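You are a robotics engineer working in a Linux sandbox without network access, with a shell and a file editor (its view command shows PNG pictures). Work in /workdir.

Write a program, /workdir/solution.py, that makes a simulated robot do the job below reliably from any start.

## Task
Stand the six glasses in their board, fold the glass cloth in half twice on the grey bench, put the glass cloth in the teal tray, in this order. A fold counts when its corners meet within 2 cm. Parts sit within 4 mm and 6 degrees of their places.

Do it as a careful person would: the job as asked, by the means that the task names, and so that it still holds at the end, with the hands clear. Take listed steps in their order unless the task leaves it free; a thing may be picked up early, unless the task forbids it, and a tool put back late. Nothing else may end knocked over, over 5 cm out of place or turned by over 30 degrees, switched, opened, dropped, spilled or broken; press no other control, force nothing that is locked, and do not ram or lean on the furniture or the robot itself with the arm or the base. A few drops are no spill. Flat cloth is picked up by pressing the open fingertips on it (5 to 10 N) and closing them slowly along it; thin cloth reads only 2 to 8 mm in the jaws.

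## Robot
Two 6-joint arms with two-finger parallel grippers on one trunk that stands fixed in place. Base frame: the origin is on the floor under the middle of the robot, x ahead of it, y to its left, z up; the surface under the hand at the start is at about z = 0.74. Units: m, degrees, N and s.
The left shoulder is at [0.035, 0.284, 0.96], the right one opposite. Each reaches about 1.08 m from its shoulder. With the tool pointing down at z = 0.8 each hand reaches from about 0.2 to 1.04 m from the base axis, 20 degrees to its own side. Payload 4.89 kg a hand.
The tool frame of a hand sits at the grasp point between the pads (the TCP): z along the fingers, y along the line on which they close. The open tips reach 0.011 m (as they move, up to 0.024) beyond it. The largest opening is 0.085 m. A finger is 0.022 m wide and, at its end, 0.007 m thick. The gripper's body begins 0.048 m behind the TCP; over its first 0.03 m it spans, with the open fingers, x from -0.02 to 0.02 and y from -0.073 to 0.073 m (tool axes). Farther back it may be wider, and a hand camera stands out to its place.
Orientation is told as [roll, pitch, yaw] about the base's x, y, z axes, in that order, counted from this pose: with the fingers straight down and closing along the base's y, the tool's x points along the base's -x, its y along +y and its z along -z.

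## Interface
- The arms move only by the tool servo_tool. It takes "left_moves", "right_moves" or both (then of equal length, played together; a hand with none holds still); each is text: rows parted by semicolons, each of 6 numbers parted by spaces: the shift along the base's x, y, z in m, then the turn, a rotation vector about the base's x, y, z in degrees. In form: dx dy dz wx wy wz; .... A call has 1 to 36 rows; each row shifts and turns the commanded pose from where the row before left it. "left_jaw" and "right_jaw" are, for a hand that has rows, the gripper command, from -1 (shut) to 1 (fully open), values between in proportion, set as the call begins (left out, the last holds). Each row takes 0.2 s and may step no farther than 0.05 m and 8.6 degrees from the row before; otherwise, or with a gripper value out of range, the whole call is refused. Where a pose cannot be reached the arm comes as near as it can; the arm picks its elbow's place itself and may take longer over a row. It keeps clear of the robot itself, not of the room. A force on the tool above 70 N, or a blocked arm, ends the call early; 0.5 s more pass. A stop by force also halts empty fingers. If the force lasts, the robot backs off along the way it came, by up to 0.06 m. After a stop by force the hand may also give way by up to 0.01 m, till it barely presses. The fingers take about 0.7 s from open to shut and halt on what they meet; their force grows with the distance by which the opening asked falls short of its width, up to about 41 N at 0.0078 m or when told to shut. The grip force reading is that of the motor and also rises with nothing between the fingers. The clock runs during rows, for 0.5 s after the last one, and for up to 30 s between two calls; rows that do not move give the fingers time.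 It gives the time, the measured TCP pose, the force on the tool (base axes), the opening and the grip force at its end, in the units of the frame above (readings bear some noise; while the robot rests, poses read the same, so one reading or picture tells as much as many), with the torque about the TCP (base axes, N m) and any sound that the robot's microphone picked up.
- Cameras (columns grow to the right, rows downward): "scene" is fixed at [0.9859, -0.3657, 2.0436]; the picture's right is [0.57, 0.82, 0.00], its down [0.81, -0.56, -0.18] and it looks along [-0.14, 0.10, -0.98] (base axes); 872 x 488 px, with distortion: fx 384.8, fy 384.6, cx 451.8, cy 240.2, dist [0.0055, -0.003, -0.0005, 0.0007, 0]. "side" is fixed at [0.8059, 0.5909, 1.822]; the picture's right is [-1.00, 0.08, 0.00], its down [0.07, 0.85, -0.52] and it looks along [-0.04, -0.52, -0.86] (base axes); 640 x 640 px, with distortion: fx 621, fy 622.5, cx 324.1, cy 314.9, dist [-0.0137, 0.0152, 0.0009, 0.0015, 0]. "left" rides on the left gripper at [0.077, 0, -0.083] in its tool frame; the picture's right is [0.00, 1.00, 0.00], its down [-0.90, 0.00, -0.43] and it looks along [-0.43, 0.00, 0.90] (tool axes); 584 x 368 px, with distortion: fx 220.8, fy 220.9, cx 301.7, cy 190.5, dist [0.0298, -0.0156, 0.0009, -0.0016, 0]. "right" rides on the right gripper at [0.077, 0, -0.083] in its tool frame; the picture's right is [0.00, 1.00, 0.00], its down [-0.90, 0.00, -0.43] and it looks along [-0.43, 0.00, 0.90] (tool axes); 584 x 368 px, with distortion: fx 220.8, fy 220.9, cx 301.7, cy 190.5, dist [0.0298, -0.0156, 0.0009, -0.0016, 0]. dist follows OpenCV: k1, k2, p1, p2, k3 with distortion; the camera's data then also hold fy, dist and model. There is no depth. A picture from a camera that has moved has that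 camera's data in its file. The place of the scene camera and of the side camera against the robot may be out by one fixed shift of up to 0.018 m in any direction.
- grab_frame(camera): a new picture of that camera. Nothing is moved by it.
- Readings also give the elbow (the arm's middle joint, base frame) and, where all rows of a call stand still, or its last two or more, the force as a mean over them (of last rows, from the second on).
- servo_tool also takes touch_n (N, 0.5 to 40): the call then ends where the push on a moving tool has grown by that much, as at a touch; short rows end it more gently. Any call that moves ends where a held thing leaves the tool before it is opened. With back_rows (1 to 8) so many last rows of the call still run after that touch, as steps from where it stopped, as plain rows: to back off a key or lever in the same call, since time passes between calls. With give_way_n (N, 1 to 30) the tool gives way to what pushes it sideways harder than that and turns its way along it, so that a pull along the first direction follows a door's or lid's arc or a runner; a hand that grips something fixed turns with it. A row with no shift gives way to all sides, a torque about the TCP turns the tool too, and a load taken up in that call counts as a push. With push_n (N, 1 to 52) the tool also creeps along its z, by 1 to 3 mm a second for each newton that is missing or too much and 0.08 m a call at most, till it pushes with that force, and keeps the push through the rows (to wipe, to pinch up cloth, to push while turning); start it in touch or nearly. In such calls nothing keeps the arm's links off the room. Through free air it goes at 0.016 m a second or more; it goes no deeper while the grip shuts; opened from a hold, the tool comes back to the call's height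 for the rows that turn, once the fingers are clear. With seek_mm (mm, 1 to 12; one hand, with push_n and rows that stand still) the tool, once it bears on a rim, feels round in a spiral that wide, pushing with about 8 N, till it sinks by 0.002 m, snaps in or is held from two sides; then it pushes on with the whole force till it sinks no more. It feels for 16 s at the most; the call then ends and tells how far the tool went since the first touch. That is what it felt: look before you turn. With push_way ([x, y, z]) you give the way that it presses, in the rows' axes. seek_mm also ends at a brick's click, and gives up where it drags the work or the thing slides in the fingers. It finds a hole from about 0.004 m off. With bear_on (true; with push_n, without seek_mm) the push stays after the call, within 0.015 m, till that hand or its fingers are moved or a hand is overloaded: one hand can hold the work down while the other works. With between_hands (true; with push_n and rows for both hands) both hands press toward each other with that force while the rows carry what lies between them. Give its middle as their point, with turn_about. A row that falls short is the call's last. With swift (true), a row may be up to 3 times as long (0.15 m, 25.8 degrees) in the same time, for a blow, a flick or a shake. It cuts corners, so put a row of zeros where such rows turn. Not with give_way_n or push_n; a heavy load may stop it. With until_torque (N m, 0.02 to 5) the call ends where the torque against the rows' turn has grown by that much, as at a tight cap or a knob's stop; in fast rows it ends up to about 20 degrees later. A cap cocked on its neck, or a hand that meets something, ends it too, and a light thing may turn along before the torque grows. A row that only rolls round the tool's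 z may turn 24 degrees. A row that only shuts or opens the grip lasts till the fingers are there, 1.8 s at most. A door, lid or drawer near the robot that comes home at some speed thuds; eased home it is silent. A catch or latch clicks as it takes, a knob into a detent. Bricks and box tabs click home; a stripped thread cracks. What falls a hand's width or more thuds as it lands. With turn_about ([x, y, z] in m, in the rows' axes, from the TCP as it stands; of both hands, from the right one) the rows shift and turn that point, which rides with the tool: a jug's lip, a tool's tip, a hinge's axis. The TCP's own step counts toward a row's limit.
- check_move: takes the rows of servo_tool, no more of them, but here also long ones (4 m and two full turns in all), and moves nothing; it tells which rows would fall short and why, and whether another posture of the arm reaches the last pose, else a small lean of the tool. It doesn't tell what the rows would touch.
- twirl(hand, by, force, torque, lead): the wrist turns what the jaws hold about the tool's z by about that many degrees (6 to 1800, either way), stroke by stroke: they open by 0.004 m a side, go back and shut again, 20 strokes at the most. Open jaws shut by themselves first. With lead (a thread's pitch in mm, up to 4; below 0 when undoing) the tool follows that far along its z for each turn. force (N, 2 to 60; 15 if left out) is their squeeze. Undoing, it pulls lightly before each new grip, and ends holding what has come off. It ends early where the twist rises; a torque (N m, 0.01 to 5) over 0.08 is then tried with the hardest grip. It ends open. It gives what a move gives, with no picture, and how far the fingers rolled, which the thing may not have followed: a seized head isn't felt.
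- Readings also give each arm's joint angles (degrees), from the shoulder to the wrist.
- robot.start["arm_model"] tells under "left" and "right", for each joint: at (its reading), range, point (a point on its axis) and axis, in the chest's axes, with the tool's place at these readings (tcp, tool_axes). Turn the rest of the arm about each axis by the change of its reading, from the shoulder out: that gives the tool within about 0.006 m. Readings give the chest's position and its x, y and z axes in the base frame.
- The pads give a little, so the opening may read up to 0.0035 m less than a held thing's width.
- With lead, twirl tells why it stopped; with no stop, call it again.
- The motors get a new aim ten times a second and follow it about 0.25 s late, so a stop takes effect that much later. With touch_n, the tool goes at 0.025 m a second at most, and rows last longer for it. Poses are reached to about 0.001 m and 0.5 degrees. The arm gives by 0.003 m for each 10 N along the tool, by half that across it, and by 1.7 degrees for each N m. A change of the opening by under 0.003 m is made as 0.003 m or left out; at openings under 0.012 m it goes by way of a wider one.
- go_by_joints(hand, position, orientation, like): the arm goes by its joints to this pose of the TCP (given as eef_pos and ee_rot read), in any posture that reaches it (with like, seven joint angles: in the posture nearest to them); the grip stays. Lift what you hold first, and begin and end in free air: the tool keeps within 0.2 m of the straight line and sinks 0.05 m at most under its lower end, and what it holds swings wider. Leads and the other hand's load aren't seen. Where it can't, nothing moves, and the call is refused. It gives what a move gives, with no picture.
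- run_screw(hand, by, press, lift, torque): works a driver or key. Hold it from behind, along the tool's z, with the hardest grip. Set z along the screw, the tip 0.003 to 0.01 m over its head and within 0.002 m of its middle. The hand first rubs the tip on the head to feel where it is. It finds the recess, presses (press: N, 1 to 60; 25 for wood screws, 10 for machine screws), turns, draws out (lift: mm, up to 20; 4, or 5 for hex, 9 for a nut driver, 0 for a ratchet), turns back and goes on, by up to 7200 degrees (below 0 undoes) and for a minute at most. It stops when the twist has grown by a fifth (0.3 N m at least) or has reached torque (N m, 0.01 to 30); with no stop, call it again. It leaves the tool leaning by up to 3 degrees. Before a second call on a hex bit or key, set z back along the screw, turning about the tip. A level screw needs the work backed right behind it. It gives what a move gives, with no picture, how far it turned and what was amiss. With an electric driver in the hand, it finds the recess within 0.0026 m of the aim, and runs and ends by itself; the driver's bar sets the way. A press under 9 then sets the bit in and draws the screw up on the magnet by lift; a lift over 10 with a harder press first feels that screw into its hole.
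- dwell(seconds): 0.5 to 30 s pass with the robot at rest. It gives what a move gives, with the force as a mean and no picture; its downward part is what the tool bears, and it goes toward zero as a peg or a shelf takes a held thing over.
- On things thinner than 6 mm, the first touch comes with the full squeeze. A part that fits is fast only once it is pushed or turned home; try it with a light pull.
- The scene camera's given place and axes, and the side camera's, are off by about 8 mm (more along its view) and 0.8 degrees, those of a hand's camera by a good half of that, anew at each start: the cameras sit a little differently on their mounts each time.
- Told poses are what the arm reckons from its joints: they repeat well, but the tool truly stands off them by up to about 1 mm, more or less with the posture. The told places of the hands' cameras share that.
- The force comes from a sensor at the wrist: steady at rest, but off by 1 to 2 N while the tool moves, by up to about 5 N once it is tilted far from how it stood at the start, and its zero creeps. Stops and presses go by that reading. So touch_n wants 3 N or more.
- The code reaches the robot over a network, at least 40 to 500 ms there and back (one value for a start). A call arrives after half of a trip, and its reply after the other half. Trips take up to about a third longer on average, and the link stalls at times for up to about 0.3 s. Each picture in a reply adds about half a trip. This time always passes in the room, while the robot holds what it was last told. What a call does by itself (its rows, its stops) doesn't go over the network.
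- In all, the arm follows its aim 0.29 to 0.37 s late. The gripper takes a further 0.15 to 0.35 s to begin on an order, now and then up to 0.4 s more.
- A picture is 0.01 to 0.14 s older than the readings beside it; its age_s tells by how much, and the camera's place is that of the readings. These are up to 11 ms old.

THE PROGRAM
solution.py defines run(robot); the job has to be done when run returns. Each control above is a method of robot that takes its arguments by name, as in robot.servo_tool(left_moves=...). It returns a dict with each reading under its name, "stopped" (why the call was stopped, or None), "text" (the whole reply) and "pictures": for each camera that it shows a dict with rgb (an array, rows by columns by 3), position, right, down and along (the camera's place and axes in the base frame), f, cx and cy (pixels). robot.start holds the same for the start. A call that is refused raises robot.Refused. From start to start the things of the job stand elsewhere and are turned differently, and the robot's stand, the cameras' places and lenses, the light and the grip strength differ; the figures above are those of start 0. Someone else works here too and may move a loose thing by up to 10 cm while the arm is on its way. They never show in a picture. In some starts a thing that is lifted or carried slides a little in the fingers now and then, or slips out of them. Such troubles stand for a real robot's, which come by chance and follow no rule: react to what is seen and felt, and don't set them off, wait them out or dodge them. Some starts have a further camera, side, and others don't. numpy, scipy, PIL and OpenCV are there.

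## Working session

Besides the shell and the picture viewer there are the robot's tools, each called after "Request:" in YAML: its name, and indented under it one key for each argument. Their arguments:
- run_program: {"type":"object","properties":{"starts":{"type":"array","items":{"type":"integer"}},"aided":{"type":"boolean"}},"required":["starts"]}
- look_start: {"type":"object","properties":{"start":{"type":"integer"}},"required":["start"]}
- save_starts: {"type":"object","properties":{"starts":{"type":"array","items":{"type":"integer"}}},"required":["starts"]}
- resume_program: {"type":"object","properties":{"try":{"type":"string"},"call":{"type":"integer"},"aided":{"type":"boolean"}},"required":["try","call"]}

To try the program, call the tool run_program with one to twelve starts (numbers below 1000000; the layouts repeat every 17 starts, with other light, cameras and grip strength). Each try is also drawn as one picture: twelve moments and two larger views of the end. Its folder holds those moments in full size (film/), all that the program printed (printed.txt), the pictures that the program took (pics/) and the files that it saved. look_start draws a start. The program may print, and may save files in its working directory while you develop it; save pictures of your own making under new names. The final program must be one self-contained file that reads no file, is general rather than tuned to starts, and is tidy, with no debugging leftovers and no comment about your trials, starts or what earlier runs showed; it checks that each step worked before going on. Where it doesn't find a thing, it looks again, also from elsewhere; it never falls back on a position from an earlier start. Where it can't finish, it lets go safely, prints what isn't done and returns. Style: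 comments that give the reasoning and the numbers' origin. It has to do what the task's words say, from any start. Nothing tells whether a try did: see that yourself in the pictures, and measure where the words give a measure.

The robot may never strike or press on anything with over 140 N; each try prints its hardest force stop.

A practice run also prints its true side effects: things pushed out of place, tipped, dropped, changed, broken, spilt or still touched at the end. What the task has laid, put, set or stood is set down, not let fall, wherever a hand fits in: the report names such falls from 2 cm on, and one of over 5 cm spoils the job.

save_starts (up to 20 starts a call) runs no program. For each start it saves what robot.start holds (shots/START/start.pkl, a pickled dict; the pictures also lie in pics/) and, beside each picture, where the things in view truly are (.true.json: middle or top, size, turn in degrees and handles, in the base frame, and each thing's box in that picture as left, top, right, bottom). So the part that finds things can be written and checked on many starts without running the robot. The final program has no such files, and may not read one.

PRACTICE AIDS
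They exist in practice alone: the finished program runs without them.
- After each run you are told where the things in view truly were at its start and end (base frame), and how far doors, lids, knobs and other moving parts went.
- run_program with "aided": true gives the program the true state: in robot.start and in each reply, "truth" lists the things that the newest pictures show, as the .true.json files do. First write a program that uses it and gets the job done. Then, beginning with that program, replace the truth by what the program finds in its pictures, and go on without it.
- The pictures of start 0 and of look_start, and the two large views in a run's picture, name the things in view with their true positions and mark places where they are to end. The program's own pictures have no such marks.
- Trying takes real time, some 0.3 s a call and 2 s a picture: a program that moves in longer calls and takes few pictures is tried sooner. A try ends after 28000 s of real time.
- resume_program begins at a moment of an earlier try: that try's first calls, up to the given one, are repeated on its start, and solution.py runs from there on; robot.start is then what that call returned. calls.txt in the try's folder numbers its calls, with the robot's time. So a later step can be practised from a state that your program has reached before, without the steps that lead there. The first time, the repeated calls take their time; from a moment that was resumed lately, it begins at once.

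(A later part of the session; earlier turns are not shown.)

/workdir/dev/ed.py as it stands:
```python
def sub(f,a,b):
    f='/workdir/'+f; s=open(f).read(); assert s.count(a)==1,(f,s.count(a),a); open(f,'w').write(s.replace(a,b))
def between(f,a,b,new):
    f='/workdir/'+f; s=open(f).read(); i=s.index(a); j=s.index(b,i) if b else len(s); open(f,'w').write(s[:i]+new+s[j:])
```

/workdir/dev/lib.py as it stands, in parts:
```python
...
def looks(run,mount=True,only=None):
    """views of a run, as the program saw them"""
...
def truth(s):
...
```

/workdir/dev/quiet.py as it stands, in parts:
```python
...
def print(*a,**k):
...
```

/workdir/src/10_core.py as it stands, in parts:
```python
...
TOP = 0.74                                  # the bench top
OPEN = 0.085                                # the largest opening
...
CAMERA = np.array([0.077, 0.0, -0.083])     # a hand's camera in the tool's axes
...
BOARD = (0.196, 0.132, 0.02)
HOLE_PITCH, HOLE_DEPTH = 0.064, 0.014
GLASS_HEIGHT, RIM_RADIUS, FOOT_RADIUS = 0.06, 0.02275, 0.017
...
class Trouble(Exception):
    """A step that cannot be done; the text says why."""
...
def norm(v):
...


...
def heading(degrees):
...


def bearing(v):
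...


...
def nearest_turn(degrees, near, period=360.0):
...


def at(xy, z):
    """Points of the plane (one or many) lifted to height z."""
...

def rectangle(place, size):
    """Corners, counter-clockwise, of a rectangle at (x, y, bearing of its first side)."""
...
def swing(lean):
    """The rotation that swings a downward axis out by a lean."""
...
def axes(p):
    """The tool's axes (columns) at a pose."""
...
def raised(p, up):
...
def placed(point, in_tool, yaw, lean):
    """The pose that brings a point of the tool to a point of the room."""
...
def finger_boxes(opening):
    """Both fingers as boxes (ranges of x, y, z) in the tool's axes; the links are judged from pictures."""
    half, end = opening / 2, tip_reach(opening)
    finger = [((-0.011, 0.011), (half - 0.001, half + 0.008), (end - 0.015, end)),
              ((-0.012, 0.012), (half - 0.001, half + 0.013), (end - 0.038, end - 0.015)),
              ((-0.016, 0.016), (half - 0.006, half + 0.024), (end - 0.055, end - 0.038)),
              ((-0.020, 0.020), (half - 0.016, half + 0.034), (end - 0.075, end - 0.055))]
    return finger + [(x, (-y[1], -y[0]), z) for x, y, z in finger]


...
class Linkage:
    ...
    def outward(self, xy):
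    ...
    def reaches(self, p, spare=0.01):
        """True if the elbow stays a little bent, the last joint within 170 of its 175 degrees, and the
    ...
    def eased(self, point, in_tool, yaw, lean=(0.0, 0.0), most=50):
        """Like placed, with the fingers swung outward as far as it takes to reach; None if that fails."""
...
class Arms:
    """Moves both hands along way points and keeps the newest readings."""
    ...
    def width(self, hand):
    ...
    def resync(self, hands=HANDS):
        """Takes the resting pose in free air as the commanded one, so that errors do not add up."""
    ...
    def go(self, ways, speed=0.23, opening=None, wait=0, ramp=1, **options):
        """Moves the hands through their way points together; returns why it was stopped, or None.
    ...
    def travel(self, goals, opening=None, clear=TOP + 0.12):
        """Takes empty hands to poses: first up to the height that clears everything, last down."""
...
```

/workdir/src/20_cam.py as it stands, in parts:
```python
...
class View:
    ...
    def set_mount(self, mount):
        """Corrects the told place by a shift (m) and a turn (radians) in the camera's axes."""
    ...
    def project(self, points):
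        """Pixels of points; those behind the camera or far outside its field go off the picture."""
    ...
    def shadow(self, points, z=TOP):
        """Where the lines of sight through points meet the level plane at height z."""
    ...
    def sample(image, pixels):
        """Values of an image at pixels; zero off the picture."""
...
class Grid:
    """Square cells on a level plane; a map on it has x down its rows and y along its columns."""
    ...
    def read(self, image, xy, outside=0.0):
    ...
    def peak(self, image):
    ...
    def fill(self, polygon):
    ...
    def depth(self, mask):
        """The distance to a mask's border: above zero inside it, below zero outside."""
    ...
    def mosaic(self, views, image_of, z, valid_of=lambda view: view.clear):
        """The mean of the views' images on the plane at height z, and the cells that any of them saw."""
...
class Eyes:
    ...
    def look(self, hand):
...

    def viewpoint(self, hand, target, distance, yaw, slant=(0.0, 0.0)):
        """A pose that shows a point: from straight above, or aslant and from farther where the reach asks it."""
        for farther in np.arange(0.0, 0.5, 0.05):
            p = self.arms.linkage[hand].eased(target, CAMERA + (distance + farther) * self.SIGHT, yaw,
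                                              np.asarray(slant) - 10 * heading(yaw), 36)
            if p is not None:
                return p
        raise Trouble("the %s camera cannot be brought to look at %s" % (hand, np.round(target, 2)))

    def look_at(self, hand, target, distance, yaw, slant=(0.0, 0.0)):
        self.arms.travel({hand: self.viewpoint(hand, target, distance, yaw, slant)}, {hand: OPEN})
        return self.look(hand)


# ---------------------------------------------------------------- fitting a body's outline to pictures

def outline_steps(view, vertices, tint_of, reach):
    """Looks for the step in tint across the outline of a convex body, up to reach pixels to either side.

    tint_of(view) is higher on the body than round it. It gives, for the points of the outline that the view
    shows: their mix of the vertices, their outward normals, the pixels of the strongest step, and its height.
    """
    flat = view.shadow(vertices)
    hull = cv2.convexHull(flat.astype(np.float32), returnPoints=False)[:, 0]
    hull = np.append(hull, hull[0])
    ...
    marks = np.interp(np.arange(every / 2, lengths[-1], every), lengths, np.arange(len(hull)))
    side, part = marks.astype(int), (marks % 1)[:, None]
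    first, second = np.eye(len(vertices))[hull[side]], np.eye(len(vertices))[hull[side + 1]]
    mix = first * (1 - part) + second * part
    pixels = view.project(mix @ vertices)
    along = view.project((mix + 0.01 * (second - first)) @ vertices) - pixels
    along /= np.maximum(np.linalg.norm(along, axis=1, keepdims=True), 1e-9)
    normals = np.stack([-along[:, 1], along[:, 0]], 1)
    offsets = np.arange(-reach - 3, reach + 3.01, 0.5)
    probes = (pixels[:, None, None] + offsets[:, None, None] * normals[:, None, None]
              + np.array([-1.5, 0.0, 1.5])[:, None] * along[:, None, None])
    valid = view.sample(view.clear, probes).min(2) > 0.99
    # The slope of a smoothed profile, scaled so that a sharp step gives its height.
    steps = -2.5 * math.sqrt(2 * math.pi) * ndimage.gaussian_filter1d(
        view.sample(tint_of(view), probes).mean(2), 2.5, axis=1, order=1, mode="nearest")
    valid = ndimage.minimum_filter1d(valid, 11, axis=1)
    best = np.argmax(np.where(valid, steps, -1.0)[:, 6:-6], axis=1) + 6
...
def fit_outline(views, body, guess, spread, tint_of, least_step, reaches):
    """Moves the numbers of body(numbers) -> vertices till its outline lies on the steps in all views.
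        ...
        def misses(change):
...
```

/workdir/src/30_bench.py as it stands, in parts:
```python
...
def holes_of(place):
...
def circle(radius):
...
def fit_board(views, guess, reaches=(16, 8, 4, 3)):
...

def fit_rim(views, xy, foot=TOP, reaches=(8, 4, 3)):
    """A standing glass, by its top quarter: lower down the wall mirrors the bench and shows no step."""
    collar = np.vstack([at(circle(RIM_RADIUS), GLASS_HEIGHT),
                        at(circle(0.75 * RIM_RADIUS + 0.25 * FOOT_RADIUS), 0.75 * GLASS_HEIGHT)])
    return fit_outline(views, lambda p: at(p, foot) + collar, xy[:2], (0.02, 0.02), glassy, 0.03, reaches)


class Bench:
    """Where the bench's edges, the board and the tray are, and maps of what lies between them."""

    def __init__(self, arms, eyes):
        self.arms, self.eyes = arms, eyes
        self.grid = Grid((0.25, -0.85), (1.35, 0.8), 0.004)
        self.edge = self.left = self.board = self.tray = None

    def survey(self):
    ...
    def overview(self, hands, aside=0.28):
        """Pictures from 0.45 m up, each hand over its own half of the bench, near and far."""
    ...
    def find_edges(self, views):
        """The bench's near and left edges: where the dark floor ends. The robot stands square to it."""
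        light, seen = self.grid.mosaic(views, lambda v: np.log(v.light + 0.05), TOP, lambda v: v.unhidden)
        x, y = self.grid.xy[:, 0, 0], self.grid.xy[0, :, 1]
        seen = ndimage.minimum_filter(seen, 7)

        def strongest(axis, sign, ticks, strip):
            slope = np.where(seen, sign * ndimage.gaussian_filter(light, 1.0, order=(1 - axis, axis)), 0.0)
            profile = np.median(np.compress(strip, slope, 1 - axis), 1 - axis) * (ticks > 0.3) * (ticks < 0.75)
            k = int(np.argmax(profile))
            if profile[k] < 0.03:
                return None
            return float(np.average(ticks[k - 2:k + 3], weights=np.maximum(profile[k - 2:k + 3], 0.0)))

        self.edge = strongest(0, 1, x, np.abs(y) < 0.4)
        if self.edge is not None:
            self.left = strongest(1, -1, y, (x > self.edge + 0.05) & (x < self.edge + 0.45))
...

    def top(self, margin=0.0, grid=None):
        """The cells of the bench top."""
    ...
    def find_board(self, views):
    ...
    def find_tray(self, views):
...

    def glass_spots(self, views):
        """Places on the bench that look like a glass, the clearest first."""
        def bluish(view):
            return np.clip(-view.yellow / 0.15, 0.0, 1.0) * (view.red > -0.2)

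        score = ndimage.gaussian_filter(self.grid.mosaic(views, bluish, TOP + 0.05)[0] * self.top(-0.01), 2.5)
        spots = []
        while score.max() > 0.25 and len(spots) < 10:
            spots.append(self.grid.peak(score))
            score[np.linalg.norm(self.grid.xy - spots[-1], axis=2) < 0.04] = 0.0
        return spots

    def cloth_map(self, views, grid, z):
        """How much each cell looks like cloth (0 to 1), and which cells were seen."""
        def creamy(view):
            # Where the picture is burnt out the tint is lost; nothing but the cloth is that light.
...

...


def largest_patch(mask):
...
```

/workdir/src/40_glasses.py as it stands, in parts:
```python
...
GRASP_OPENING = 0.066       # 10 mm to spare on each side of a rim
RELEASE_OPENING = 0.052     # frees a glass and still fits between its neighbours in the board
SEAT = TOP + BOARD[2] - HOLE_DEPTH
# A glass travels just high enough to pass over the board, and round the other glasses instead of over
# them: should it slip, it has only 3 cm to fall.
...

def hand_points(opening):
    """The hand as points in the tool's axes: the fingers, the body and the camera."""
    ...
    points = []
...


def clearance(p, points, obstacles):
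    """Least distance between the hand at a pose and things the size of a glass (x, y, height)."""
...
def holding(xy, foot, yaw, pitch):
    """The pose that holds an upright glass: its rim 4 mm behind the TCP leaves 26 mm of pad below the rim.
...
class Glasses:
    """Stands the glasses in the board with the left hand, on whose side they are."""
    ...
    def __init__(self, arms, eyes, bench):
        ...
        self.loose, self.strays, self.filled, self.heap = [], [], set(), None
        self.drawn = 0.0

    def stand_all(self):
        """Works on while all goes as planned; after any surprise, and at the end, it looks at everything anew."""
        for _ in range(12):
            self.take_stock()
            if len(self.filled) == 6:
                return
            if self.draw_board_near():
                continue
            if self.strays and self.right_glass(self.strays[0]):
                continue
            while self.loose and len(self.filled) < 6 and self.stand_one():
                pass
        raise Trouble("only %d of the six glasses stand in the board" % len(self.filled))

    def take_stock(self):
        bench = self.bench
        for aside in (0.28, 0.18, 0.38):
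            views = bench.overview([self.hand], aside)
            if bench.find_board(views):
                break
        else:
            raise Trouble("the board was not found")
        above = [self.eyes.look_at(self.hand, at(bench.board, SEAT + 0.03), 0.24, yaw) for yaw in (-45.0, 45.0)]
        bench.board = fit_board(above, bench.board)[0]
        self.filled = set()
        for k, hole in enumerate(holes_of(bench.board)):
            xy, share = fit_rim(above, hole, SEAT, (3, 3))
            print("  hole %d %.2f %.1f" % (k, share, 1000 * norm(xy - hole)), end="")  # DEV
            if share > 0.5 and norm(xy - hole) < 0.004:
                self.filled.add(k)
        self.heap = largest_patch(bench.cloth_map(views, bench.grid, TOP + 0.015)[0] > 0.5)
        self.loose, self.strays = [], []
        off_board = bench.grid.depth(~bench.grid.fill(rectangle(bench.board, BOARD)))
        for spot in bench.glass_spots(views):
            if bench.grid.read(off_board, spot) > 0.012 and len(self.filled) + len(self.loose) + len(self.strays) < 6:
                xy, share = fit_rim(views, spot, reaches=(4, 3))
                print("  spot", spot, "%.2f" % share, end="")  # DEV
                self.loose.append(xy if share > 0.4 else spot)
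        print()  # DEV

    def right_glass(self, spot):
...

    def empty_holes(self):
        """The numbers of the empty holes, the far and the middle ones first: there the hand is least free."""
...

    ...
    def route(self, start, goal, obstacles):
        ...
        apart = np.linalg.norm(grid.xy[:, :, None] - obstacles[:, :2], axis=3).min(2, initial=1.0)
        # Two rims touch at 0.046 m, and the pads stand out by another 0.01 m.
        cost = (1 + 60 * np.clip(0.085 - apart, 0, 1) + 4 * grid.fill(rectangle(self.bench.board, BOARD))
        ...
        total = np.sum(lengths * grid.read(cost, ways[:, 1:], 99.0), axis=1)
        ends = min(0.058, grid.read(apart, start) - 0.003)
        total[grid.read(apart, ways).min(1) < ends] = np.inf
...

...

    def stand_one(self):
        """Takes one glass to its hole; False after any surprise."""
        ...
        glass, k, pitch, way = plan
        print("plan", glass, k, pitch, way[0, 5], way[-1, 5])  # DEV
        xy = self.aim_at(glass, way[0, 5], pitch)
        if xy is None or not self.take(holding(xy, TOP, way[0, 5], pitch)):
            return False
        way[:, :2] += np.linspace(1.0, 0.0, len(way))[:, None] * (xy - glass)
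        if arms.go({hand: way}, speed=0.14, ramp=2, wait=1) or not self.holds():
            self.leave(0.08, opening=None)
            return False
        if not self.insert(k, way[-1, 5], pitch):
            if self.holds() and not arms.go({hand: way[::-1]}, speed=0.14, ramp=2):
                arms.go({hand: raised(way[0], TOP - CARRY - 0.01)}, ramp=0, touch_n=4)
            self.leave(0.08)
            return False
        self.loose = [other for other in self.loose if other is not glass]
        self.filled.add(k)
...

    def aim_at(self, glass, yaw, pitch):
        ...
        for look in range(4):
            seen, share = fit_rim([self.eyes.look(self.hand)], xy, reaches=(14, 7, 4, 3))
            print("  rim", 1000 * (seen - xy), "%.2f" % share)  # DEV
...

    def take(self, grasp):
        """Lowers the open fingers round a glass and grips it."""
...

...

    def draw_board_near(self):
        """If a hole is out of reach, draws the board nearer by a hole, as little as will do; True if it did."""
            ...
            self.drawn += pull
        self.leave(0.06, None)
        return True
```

View /workdir/pics/m.png

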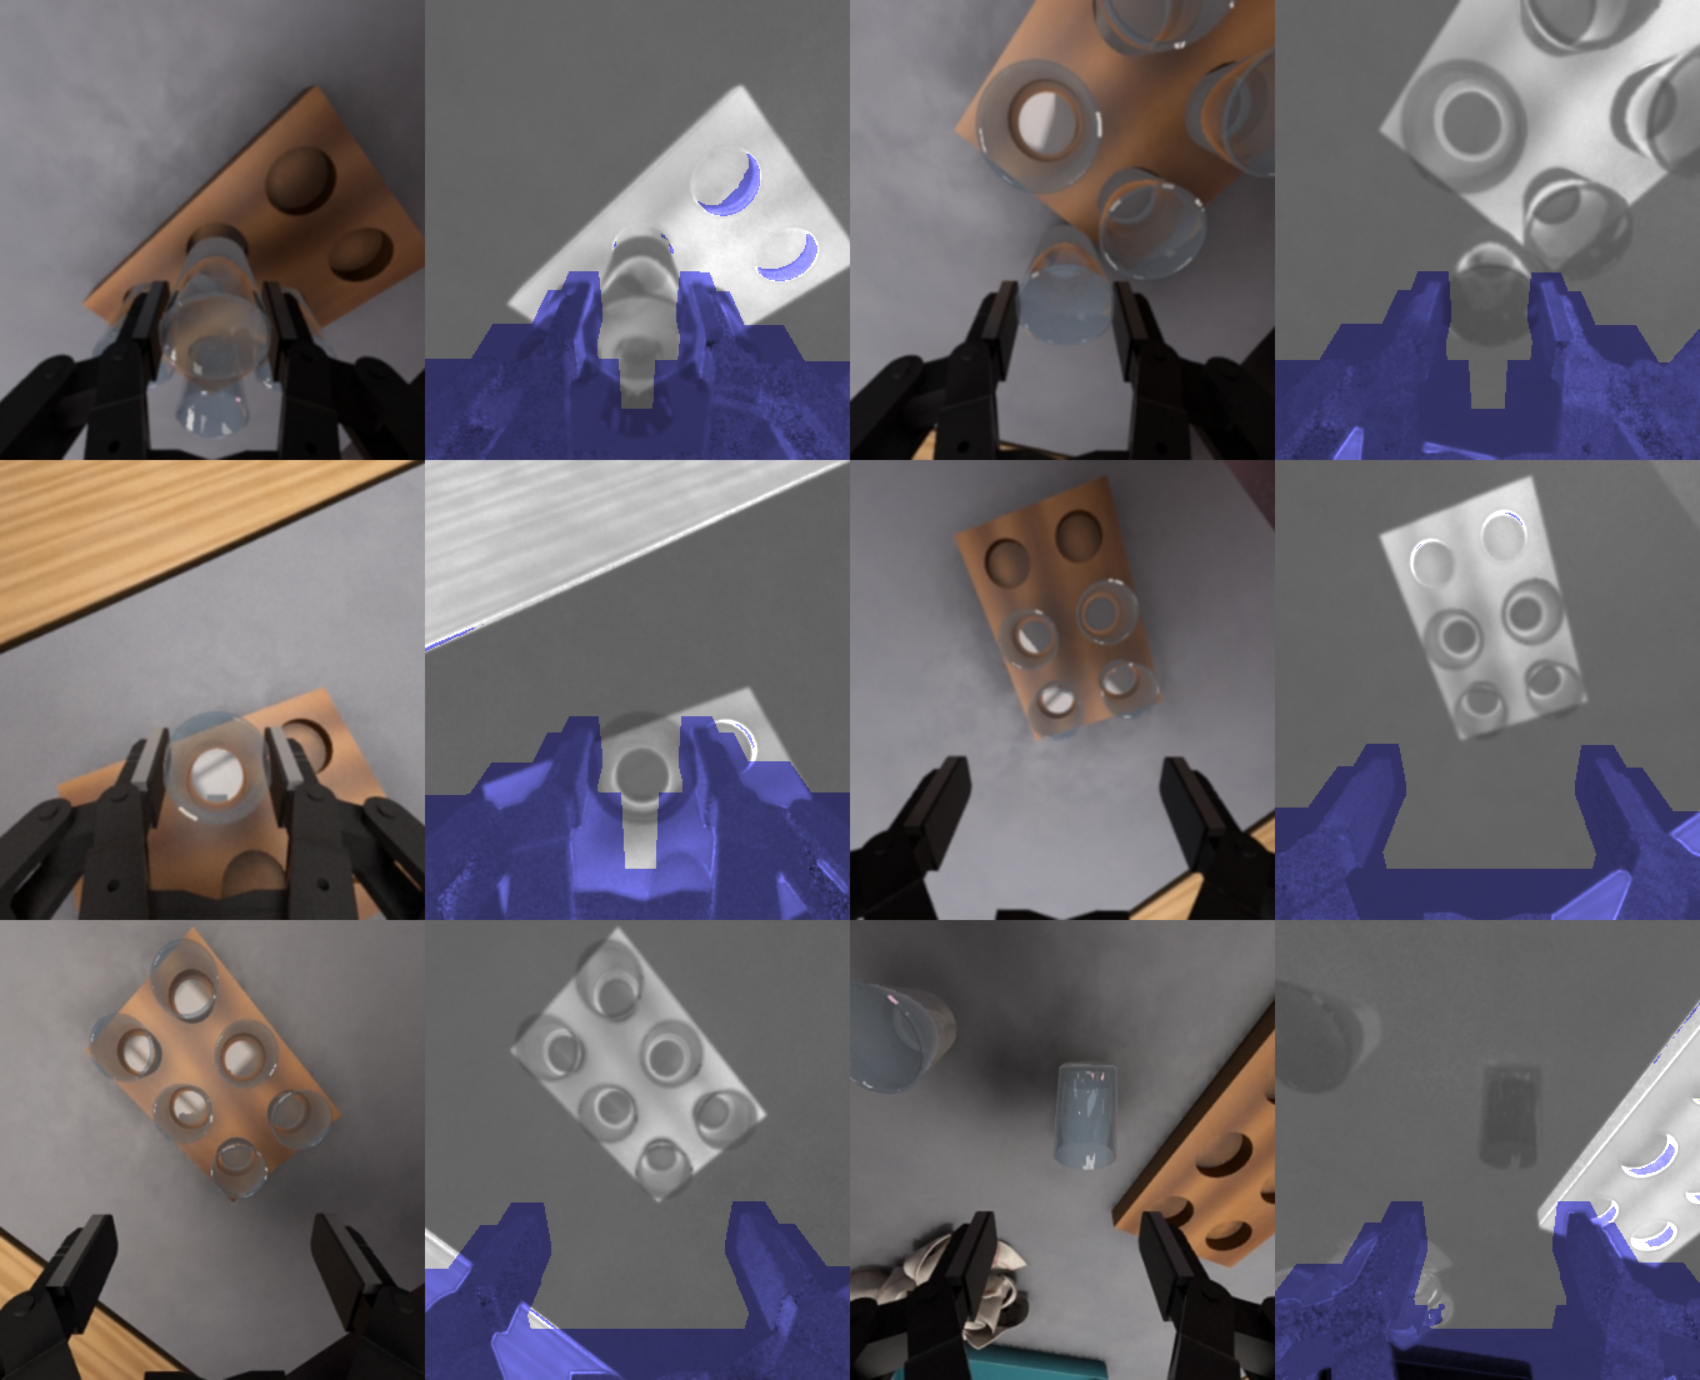

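```bash
cd /workdir; python3 - <<'E'
exec(open('dev/ed.py').read())
f='src/10_core.py'
sub(f,"(half - 0.006, half + 0.024)","(half - 0.001, half + 0.024)")
sub(f,"(half - 0.016, half + 0.034)","(half - 0.003, half + 0.034)")
f='src/20_cam.py'
between(f,"    def viewpoint(self","# ---------------------------------------------------------------- fitting",'''    def viewpoint(self, hand, target, distance, yaw, slant=(0.0, 0.0)):
        """A pose that shows a point: from straight above, or aslant and from farther where the reach asks it."""
        for farther in np.arange(0.0, 0.5, 0.05):
            p = self.arms.linkage[hand].eased(target, CAMERA + (distance + farther) * self.SIGHT, yaw,
                                              np.asarray(slant) - 10 * heading(yaw), 36)
            if p is not None:
                return p
        return None

    def look_at(self, hand, target, distance, yaw=None, slant=(0.0, 0.0)):
        """Takes a camera over a point and looks; it keeps to the yaw, or its own, unless another shows it better."""
        wanted = self.arms.aim[hand][5] if yaw is None else yaw
        ideal = np.asarray(target) - distance * swing(slant).apply([0.0, 0.0, -1.0])
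        poses = [self.viewpoint(hand, target, distance, wanted + turn, slant) for turn in range(-180, 181, 30)]
        poses = [p for p in poses if p is not None]
        if not poses:
            raise Trouble("the %s camera cannot be brought to look at %s" % (hand, np.round(target, 2)))
        per_degree = 0.0002 if yaw is None else 0.002
        best = min(poses, key=lambda p: norm(p[:3] + axes(p) @ CAMERA - ideal) + per_degree * abs(p[5] - wanted))
        self.arms.travel({hand: best}, {hand: OPEN})
        return self.look(hand)


''')
between(f,"def outline_steps","    offsets = np.arange",'''def outline_of(view, vertices):
    """Points on the outline of a convex body in a view: each as a mix of the vertices, its pixel and its normal."""
    flat = view.shadow(vertices)
    hull = cv2.convexHull(flat.astype(np.float32), returnPoints=False)[:, 0]
    hull = np.append(hull, hull[0])
    lengths = np.concatenate([[0.0], np.cumsum(np.linalg.norm(np.diff(flat[hull], axis=0), axis=1))])
    every = 3.0 * norm(at(flat.mean(0), TOP) - view.place) / view.focal[0]      # about three pixels
    marks = np.interp(np.arange(every / 2, lengths[-1], every), lengths, np.arange(len(hull)))
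    side, part = marks.astype(int), (marks % 1)[:, None]
    first, second = np.eye(len(vertices))[hull[side]], np.eye(len(vertices))[hull[side + 1]]
    mix = first * (1 - part) + second * part
    pixels = view.project(mix @ vertices)
    along = view.project((mix + 0.01 * (second - first)) @ vertices) - pixels
    along /= np.maximum(np.linalg.norm(along, axis=1, keepdims=True), 1e-9)
    return mix, pixels, np.stack([-along[:, 1], along[:, 0]], 1)


def best_shift(views, vertices, tint_of, span):
    """Tries a body all over a square of the plane; gives how well its outline fits at best, and the shift."""
    shifts = at(Grid((-span, -span), (span + 0.001, span + 0.001), 0.004).xy.reshape(-1, 2), 0.0)
    total, count = np.zeros(len(shifts)), 10.0
    for view in views:
        mix, _, normals = outline_of(view, vertices)
        pixels = view.project(mix @ vertices + shifts[:, None])
        probes = np.stack([pixels - 2.5 * normals, pixels + 2.5 * normals])
        inner, outer = view.sample(cv2.GaussianBlur(tint_of(view), (0, 0), 1.2), probes)
        valid = view.sample(view.clear, probes).min(0) > 0.99
        total += np.sum(valid * np.clip((inner - outer) / 0.07, -1.0, 1.0), axis=1)
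        count += valid.sum(1)
    best = np.argmax(total / count)
    return (total / count)[best], shifts[best]


def outline_steps(view, vertices, tint_of, reach):
    """Looks for the step in tint across the outline of a convex body, up to reach pixels to either side.

    tint_of(view) is higher on the body than round it. It gives, for the points of the outline that the view
    shows: their mix of the vertices, their outward normals, the pixels of the strongest step, and its height.
    """
    mix, pixels, normals = outline_of(view, vertices)
    along = normals[:, ::-1] * [1, -1]
''')
f='src/30_bench.py'
sub(f,"lambda v: np.log(v.light + 0.05)","lambda v: v.light")
sub(f,"if profile[k] < 0.03:","if profile[k] < 0.015:")
between(f,"def fit_rim","class Bench",'''def glass_vertices(middle, lean=(0.0, 0.0), part=1.0):
    """A glass, or that part of it next to the rim, as a cone: by its middle and the way its mouth leans."""
    cone = np.vstack([at(circle(RIM_RADIUS), GLASS_HEIGHT / 2),
                      at(circle(RIM_RADIUS + part * (FOOT_RADIUS - RIM_RADIUS)), GLASS_HEIGHT * (0.5 - part))])
    return middle + swing(-np.asarray(lean)).apply(cone)


def fit_rim(views, xy, foot=TOP, span=0.0):
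    """A standing glass within span of xy, by its top quarter: lower down the wall mirrors the bench."""
    collar = glass_vertices((0.0, 0.0, foot + GLASS_HEIGHT / 2), part=0.25)
    xy = xy + best_shift(views, collar + at(xy, 0.0), glassy, span)[1][:2]
    return fit_outline(views, lambda p: collar + at(p, 0.0), xy, (0.02, 0.02), glassy, 0.03, (5, 3))


''')
between(f,"    def glass_spots","    def cloth_map",'''    def glass_spots(self, views):
        """Places on the bench that look like a glass, the clearest first."""
        def bluish(view):
            return np.clip(-view.yellow / 0.15, 0.0, 1.0) * (view.red > -0.2)

        # The wall behind the tray is bluish too, so the search ends at the tray.
        score = self.grid.mosaic(views, bluish, TOP + 0.04)[0] * self.top(-0.01) * (self.grid.xy[..., 1] > self.tray[1])
        score = ndimage.gaussian_filter(score, 2.5)
        spots = []
        while score.max() > 0.2 and len(spots) < 12:
            spots.append(self.grid.peak(score))
            score[np.linalg.norm(self.grid.xy - spots[-1], axis=2) < 0.045] = 0.0
        return spots

''')
f='src/40_glasses.py'
between(f,"# A glass travels","def hand_points",'''# A glass travels round the other glasses instead of over them, so that a slip is a short fall. This
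# height still passes over the board if the glass has slid down to the ends of the pads.
CARRY = TOP + 0.046
LYING = 90 - math.degrees(math.atan2(RIM_RADIUS - FOOT_RADIUS, GLASS_HEIGHT))     # the lean of a fallen glass


''')
between(f,"    def stand_all","    def empty_holes",'''    def stand_all(self):
        """Works on while all goes as planned; after any surprise, and at the end, it looks at everything anew."""
        for round_ in range(16):
            self.take_stock(round_)
            if len(self.filled) == 6:
                return
            if self.draw_board_near():
                continue
            plan = self.plan()
            if plan is None and self.strays:
                self.right_glass(self.strays[round_ % len(self.strays)])
            while plan is not None and self.stand_one(*plan):
                plan = self.plan()
        raise Trouble("only %d of the six glasses stand in the board" % len(self.filled))

    def take_stock(self, round_):
        """Finds the board, the glasses in it, those on the bench, and those that are neither (strays)."""
        bench, grid = self.bench, self.bench.grid
        for aside in np.roll((0.28, 0.18, 0.38), -round_):
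            views = bench.overview([self.hand], aside)
            if bench.find_board(views):
                break
        else:
            raise Trouble("the board was not found")
        above = [self.eyes.look_at(self.hand, at(bench.board, SEAT + 0.03), 0.25)]
        bench.board = fit_board(above, bench.board)[0]
        self.heap = largest_patch(bench.cloth_map(views, grid, TOP + 0.015)[0] > 0.5)

        # Seen through a glass, the wood keeps about half of its tint.
        on_board = grid.depth(grid.fill(rectangle(bench.board, BOARD)))
        tint = grid.mosaic(above, wooden, TOP + BOARD[2])[0]
        covered = ndimage.gaussian_filter(1.0 * (tint < 0.75 * np.percentile(tint[on_board > 0], 90)) * (on_board > 0), 2)
        self.filled, self.loose, self.strays = set(), [], []
        for k, hole in enumerate(holes_of(bench.board)):
            xy, share = fit_rim(above, hole, SEAT)
            print("  hole %d %.2f %.2f %.1f" % (k, grid.read(covered, hole), share, 1000 * norm(xy - hole)), end="")  # DEV
            if grid.read(covered, hole) > 0.4 and share > 0.35 and norm(xy - hole) < 0.005:
                self.filled.add(k)
                covered[np.linalg.norm(grid.xy - hole, axis=2) < 0.036] = 0.0
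        found = [(*fit_rim(views, spot, span=0.024), spot) for spot in bench.glass_spots(views)]
        for xy, share, spot in sorted(found, key=lambda f: -f[1]):
            print("  spot", xy, "%.2f" % share, end="")  # DEV
            known = [holes_of(bench.board)[k] for k in self.filled] + self.loose + self.strays
            if len(known) < 6 and all(norm(xy - other) > 0.04 for other in known):
                standing = share > 0.55 and grid.read(on_board, xy) < -FOOT_RADIUS and not self.doubted(xy)
                (self.loose if standing else self.strays).append(xy if standing else spot)
        if len(self.filled) + len(self.loose) + len(self.strays) < 6 and covered.max() > 0.6:
            self.strays.append(grid.peak(covered))
        print("\\n  stock", self.filled, len(self.loose), self.strays)  # DEV

    def doubted(self, xy):
        """True where a close look has twice failed to find a standing glass."""
        return sum(norm(xy - place) < 0.03 for place in self.misses) >= 2

''')
sub(f,"self.drawn = 0.0","self.misses, self.drawn = [], 0.0")
sub(f,'''        # Two rims touch at 0.046 m, and the pads stand out by another 0.01 m.''','''        # Two rims touch at 0.046 m; the fingertips pass above them.''')
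sub(f,"ends = min(0.058,","ends = min(0.054,")
between(f,"    def stand_one","        print(\"plan\"",'''    def stand_one(self, glass, k, pitch, way):
        """Takes one glass to its hole; False after any surprise."""
        arms, hand = self.arms, self.hand
''')
sub(f,'''        if xy is None or not self.take(holding(xy, TOP, way[0, 5], pitch)):
            return False
''','''        if xy is None:
            self.misses.append(glass)
            return False
        if not self.take(holding(xy, TOP, way[0, 5], pitch)):
            return False
''')
sub(f,'''            self.leave(0.08, opening=None)
            return False
        if not self.insert(k, way[-1, 5], pitch):
            if self.holds() and not arms.go({hand: way[::-1]}, speed=0.14, ramp=2):
                arms.go({hand: raised(way[0], TOP - CARRY - 0.01)}, ramp=0, touch_n=4)
            self.leave(0.08)
            return False
''','''            self.put_down()
            return False
        if not self.insert(k, way[-1, 5], pitch):
            if self.holds():
                arms.go({hand: way[::-1]}, speed=0.14, ramp=2)
            self.put_down()
            return False
''')
sub(f,"xy, reaches=(14, 7, 4, 3))","xy, span=0.008)")
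between(f,"    def take(self","    def draw_board_near",'''    def take(self, grasp, opening=GRASP_OPENING):
        """Lowers the open fingers round a glass and grips it."""
        if not self.arms.go({self.hand: grasp}, ramp=0, touch_n=5):
            self.arms.grip({self.hand: 0.032}, wait=3)      # 8 mm short of the width gives the full grip
            if self.holds():
                return True
        self.leave(opening)
        return False

    def holds(self):
        return 0.036 < self.arms.width(self.hand) < 0.049

    def put_down(self):
        """Lowers what the hand still holds till it touches, and leaves it."""
        if self.holds():
            self.arms.go({self.hand: raised(self.arms.aim[self.hand], -0.12)}, ramp=0, touch_n=4)
        self.leave(RELEASE_OPENING + 0.006 if self.holds() else None)

    def leave(self, opening):
        if opening:
            self.arms.grip({self.hand: opening}, wait=2)
        self.arms.go({self.hand: raised(self.arms.aim[self.hand], 0.06)}, speed=0.12, wait=1)
        self.arms.resync([self.hand])

    def insert(self, k, yaw, pitch):
        """Looks at the board once more and lowers the glass till it touches; lets go if that is the hole's floor."""
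        arms, hand = self.arms, self.hand
        place, share = fit_board([self.eyes.look(hand)], self.bench.board, (12, 6, 3))
        hole = holes_of(place)[k]
        print("  board", 1000 * (hole - holes_of(self.bench.board)[k]), "%.2f" % share)  # DEV
        if share < 0.4:
            return False
        # Only a corner of the board is in view here, so a small difference is trusted by half.
        known = holes_of(self.bench.board)[k]
        hole = (hole + known) / 2 if norm(hole - known) < 0.002 else hole
        seated = holding(hole, SEAT, yaw, pitch)
        arms.go({hand: raised(seated, CARRY - SEAT)}, speed=0.05)
        touched = arms.go({hand: raised(seated, -0.006)}, ramp=0, touch_n=4)
        print("  seat %.1f" % (1000 * (arms.aim[hand][2] - seated[2])), bool(touched))  # DEV
        # A glass that stops high has met the board's top or has slid in the fingers: it is taken anew.
        if not self.holds() or arms.aim[hand][2] > seated[2] + HOLE_DEPTH / 2:
            arms.go({hand: raised(seated, CARRY - SEAT)}, speed=0.05)
            return False
        self.leave(RELEASE_OPENING)
        return True

    def find_fallen(self, spot):
        """The middle of a stray glass and the way its mouth leans, from three views; None if none is there."""
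        target = at(spot, TOP + 0.03)
        views = [self.eyes.look_at(self.hand, target, 0.2, None, slant) for slant in ((0, 0), (8, 22), (8, -22))]
        on_board = self.bench.grid.read(self.bench.grid.fill(rectangle(self.bench.board, BOARD)), spot) > 0
        # The height of its middle and its lean: upright or lying, on the bench or the board, or askew in a hole.
        ways = [(0.03, 0.0), (0.02, LYING)] + on_board * [(0.05, 0.0), (0.04, LYING), (0.038, 45.0)]
        seeds = []
        for height, tilt in ways:
            for angle in range(0, 360 if tilt else 1, 15):
                middle, lean = at(spot, TOP + height), tilt * heading(angle)
                score, shift = best_shift(views, glass_vertices(middle, lean), glassy, 0.032)
                seeds.append((score, np.r_[middle + shift, lean]))
        fits = [fit_outline(views, lambda p: glass_vertices(p[:3], p[3:]), seed, (0.01, 0.01, 0.002, 6.0, 6.0),
                            glassy, 0.03, (6, 4, 3)) for _, seed in sorted(seeds, key=lambda s: -s[0])[:8]]
        numbers, share = max(fits, key=lambda f: f[1])
        print("  fallen", numbers, [round(f[1], 2) for f in fits])  # DEV
        return (numbers[:3], numbers[3:]) if share > 0.35 else None

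    def right_glass(self, spot):
        """Takes a stray glass across its axis, turns it upright in the air and sets it on a free place."""
        arms, hand, grid = self.arms, self.hand, self.bench.grid
        found = self.find_fallen(spot)
        self.misses = [place for place in self.misses if norm(place - spot) > 0.05]
        if found is None:
            return
        middle, lean = found
        tilt, obstacles, points = norm(lean), self.obstacles(but=spot), hand_points(GRASP_OPENING)
        grip = middle + swing(-lean).apply([0.0, 0.0, 0.014])
        on_board = grid.depth(grid.fill(rectangle(self.bench.board, BOARD)))
        options = []
        # With the camera on the side of the mouth (sense 1) more pitch raises the mouth; else less does.
        for sense, pitch, askew in itertools.product((1, -1), (-32, -24, -12, 0, 12, 30, 50), (0, -10, 10)):
            yaw = nearest_turn(bearing(-sense * lean) + askew, bearing(self.linkage.outward(grip)))
            grasp = placed(grip, (0, 0, 0.009), yaw, -pitch * heading(yaw))
            world = grasp[:3] + points @ axes(grasp).T
            floor = TOP + BOARD[2] * (grid.read(on_board, world) > -0.004)
            if (self.linkage.reaches(grasp) and self.linkage.reaches(raised(grasp, 0.07))
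                    and clearance(grasp, points, obstacles) > 0.002 and np.min(world[:, 2] - floor) > 0.004):
                end = float(np.clip(pitch + sense * tilt, -28, 50))
                left_over = tilt - abs(end - pitch)
                # A glass that leans by less than 15 degrees settles on its foot. One that cannot be turned
                # so far from here is only carried to where there is room for another go.
                options.append((min(left_over, 15) + 0.1 * abs(pitch) + 0.2 * abs(askew), grasp,
                                end if left_over < 15 else pitch))
        if not options:
            print("  no grasp")  # DEV
            return
        _, grasp, end = min(options, key=lambda o: o[0])
        room = np.minimum(np.linalg.norm(grid.xy[:, :, None] - obstacles[:, :2], axis=3).min(2, initial=1.0),
                          np.minimum(grid.depth(self.bench.top()) + 0.03, 0.02 - on_board))
        handy = np.linalg.norm(grid.xy - self.linkage.base[:2], axis=2) < 0.78
        free = grid.peak((np.minimum(room, 0.13) - 0.15 * np.linalg.norm(grid.xy - grip[:2], axis=2)) - 1.0 * ~handy)
        ends = [placed(at(free, TOP + 0.11), (0, 0, 0.009), yaw, -end * heading(yaw)) for yaw in range(-160, 161, 20)]
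        ends = [p for p in ends if self.linkage.reaches(p) and self.linkage.reaches(raised(p, -0.07))]
        print("  grasp", grasp, end, free, len(ends))  # DEV
        if not ends:
            return
        last = max(ends, key=lambda p: min(clearance(raised(p, -0.07), points, obstacles), 0.02) - 1e-5 * abs(p[5] - grasp[5]))
        arms.travel({hand: raised(grasp, 0.05)}, {hand: GRASP_OPENING})
        if self.take(grasp):
            # The pitch changes evenly in the hand's own axes, so that the jaws' line stays level.
            first = -grasp[3:5] @ heading(grasp[5])
            way = [placed(at(grip, last[2]) + s * at(free - grip[:2], 0.0), (0, 0, 0.009), yaw,
                          -(first + s * (end - first)) * heading(yaw))
                   for s in np.linspace(0, 1, 12) for yaw in [grasp[5] + s * (last[5] - grasp[5])]]
            arms.go({hand: way}, speed=0.12, ramp=2)
            self.put_down()

''')
sub(f,"        self.leave(0.06, None)\n","        self.leave(None)\n")
E
cat > /tmp/a.py <<'E'
exec(open('/workdir/dev/lib.py').read())
import time
class FakeEyes:
    def __init__(s,V): s.V=V
    def look_at(s,*a): return s.V.pop(0)
for s in (10,12,4,15,8,1):
    V=looks(f'039_start{s}'); T=truth(s); st=pickle.load(open(f'shots/{s}/start.pkl','rb'))
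    class R: start=st
    A=Arms(R()); B=Bench(A,None); V0=V[:4]
    for v in V0: v.set_mount(np.array([w for w in V if w.hand==v.hand][-1].j['mount']))
    B.find_edges(V0); B.find_tray(V0); print(s,B.edge,B.left)
    idx=[k for k,v in enumerate(V) if k>10 and v.opening>.08 and v.place[2]>1.12 and V[min(k+1,len(V)-1)].place[2]>1.12 and v.place[0]<0.6]
    for k in (idx[0],idx[-1]):
        B.overview=lambda *a:V[k:k+2]; G=Glasses(A,FakeEyes([V[k+2]]),B); t=time.time(); G.take_stock(0)
        tr=np.array([t['centre'] for t in V[k].j['truth'] if t['name']=='tasting glass']); print('   err',[round(1000*np.linalg.norm(tr[:,:2]-g,axis=1).min(),1).item() for g in G.loose],(tr[:,2]>0.774).sum(),'%.1fs'%(time.time()-t))
E
python3 /tmp/a.py | grep -v rectangle | cut -c1-420
```

```text
10 0.43534558201416873 0.44806726163809524
  hole 0 0.61 0.00 0.0  hole 1 0.93 0.23 4.7  hole 2 0.95 0.22 3.2  hole 3 0.93 0.16 6.2  hole 4 0.17 0.25 5.0  hole 5 0.42 0.22 4.7  spot [0.5699 0.2776] 1.00  spot [0.4806 0.2756] 1.00  spot [0.667 0.094] 0.88  spot [0.5175 0.0675] 0.85  spot [0.6916 0.2677] 0.85  spot [ 0.5774 -0.0449] 0.73  spot [ 0.5836 -0.0654] 0.40
  stock set() 6 []
   err [0.6, 0.8, 0.0, 0.7, 1.5, 2.2] 0 0.6s
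  hole 0 0.94 0.86 0.7  hole 1 0.93 0.65 0.5  hole 2 0.87 1.00 1.2  hole 3 0.95 0.78 0.4  hole 4 0.98 0.77 2.0  hole 5 0.91 0.64 1.0  spot [0.8077 0.0533] 0.70  spot [0.8724 0.0498] 0.66
  stock {0, 1, 2, 3, 4, 5} 0 []
   err [] 6 0.5s
12 0.4351816888171809 0.4483327195645255
  hole 0 0.44 0.21 3.9  hole 1 0.02 0.19 1.8  hole 2 0.97 0.19 2.2  hole 3 0.24 0.19 4.1  hole 4 0.97 0.26 7.5  hole 5 0.95 0.23 4.6  spot [0.6493 0.1646] 1.00  spot [0.6054 0.2835] 1.00  spot [ 0.5895 -0.0335] 0.71  spot [ 0.6984 -0.0016] 0.67  spot [0.5581 0.2069] 0.67
  stock set() 5 [array([0.846, 0.218])]
   err [2.3, 0.8, 1.6, 3.5, 1.3] 0 0.5s
  hole 0 0.49 0.21 5.0  hole 1 0.02 0.21 2.9  hole 2 1.00 0.88 1.8  hole 3 1.00 0.88 1.7  hole 4 1.00 0.53 2.6  hole 5 0.99 0.55 1.7  spot [ 0.5924 -0.0339] 0.62
  stock {2, 3, 4, 5} 1 [array([0.734, 0.282])]
   err [2.6] 4 0.5s
4 0.5302542610315165 0.5490659094627959
  hole 0 0.95 0.23 4.5  hole 1 0.96 0.23 4.8  hole 2 0.93 0.20 2.9  hole 3 0.93 0.12 3.6  hole 4 0.15 0.21 4.5  hole 5 0.27 0.19 4.6  spot [0.5858 0.304 ] 0.96  spot [0.6895 0.131 ] 0.92  spot [0.6837 0.3078] 0.88  spot [0.6815 0.406 ] 0.85  spot [0.646  0.0481] 0.80  spot [0.5911 0.1974] 0.78
  stock set() 6 []
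   err [0.2, 2.0, 0.7, 1.1, 1.1, 0.4] 0 0.8s
  hole 0 0.98 0.21 4.3  hole 1 0.96 0.29 4.4  hole 2 0.98 0.84 0.3  hole 3 0.92 0.16 4.4  hole 4 0.08 0.12 3.0  hole 5 0.22 0.19 5.2  spot [0.6889 0.1309] 1.00  spot [0.5857 0.3039] 0.93  spot [0.5912 0.1971] 0.81  spot [0.6808 0.4069] 0.81  spot [0.6458 0.0485] 0.76
  stock {2} 5 []
   err [0.9, 0.4, 0.2, 0.2, 1.5] 1 0.6s
15 0.5828160470672479 0.6499781650680899
  hole 0 0.97 0.18 3.2  hole 1 0.33 0.18 3.5  hole 2 0.92 0.33 11.3  hole 3 0.26 0.16 14.8  hole 4 0.55 0.12 6.3  hole 5 0.03 0.14 9.8  spot [0.6568 0.1969] 0.88  spot [0.7036 0.2899] 0.85  spot [0.7225 0.5193] 0.77  spot [0.8134 0.3298] 0.77  spot [0.8591 0.4527] 0.74  spot [0.8097 0.5425] 0.73
  stock set() 6 []
   err [1.5, 1.4, 0.6, 1.3, 1.1, 1.4] 0 0.6s
  hole 0 0.97 0.18 3.2  hole 1 0.33 0.18 3.5  hole 2 0.92 0.33 11.3  hole 3 0.26 0.16 14.8  hole 4 0.55 0.12 6.3  hole 5 0.03 0.14 9.8  spot [0.6568 0.1969] 0.88  spot [0.7036 0.2899] 0.85  spot [0.7225 0.5193] 0.77  spot [0.8134 0.3298] 0.77  spot [0.8591 0.4527] 0.74  spot [0.8097 0.5425] 0.73
  stock set() 6 []
   err [1.5, 1.4, 0.6, 1.3, 1.1, 1.4] 0 0.6s
8 0.5788800659849033 0.5501847354426153
  hole 0 0.07 0.00 0.0  hole 1 0.89 0.14 7.9  hole 2 0.16 0.00 0.0  hole 3 0.90 0.31 8.2  hole 4 0.10 0.00 0.0  hole 5 0.27 0.17 6.3  spot [0.6656 0.1511] 0.92  spot [0.7693 0.212 ] 0.92  spot [0.7077 0.3411] 0.85  spot [0.939  0.3121] 0.84  spot [0.8458 0.3163] 0.82  spot [0.7244 0.0576] 0.81
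  stock set() 6 []
   err [1.8, 2.0, 1.3, 1.4, 1.2, 0.8] 0 0.5s
  hole 0 0.13 0.00 0.0  hole 1 0.90 0.14 5.2  hole 2 0.24 0.09 4.6  hole 3 0.95 0.16 2.1  hole 4 0.14 0.00 0.0  hole 5 0.32 0.19 6.3  spot [0.6658 0.151 ] 0.92  spot [0.7081 0.341 ] 0.92  spot [0.8459 0.3163] 0.88  spot [0.7695 0.2119] 0.87  spot [0.9391 0.3118] 0.80  spot [0.7247 0.058 ] 0.74
  stock set() 6 []
   err [1.5, 0.9, 1.1, 1.8, 1.2, 1.1] 0 0.5s
1 0.43540827347566136 0.44783232865211337
  hole 0 0.21 0.00 0.0  hole 1 0.81 0.37 8.7  hole 2 0.90 0.22 6.5  hole 3 0.93 0.31 2.4  hole 4 0.21 0.20 7.5  hole 5 0.40 0.20 4.3  spot [0.5448 0.3682] 1.00  spot [0.5006 0.2685] 1.00  spot [0.7647 0.2479] 0.96  spot [0.6607 0.1516] 0.96  spot [0.7847 0.3436] 0.85  spot [0.587 0.038] 0.84
  stock set() 6 []
   err [0.8, 0.8, 0.7, 0.6, 0.8, 1.0] 0 0.6s
  hole 0 0.23 0.00 0.0  hole 1 0.82 0.37 8.6  hole 2 0.92 0.22 6.6  hole 3 0.94 0.27 2.0  hole 4 0.22 0.20 7.0  hole 5 0.40 0.16 4.1  spot [0.5005 0.2685] 1.00  spot [0.7647 0.2479] 0.94  spot [0.5444 0.3684] 0.93  spot [0.5869 0.0379] 0.88  spot [0.7844 0.3439] 0.87  spot [0.6906 0.0281] 0.46  spot [0.6842 0.05  ] 0.44
  stock set() 5 [array([ 0.698, -0.006])]
   err [0.7, 0.7, 0.6, 0.9, 0.5] 0 0.6s
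```

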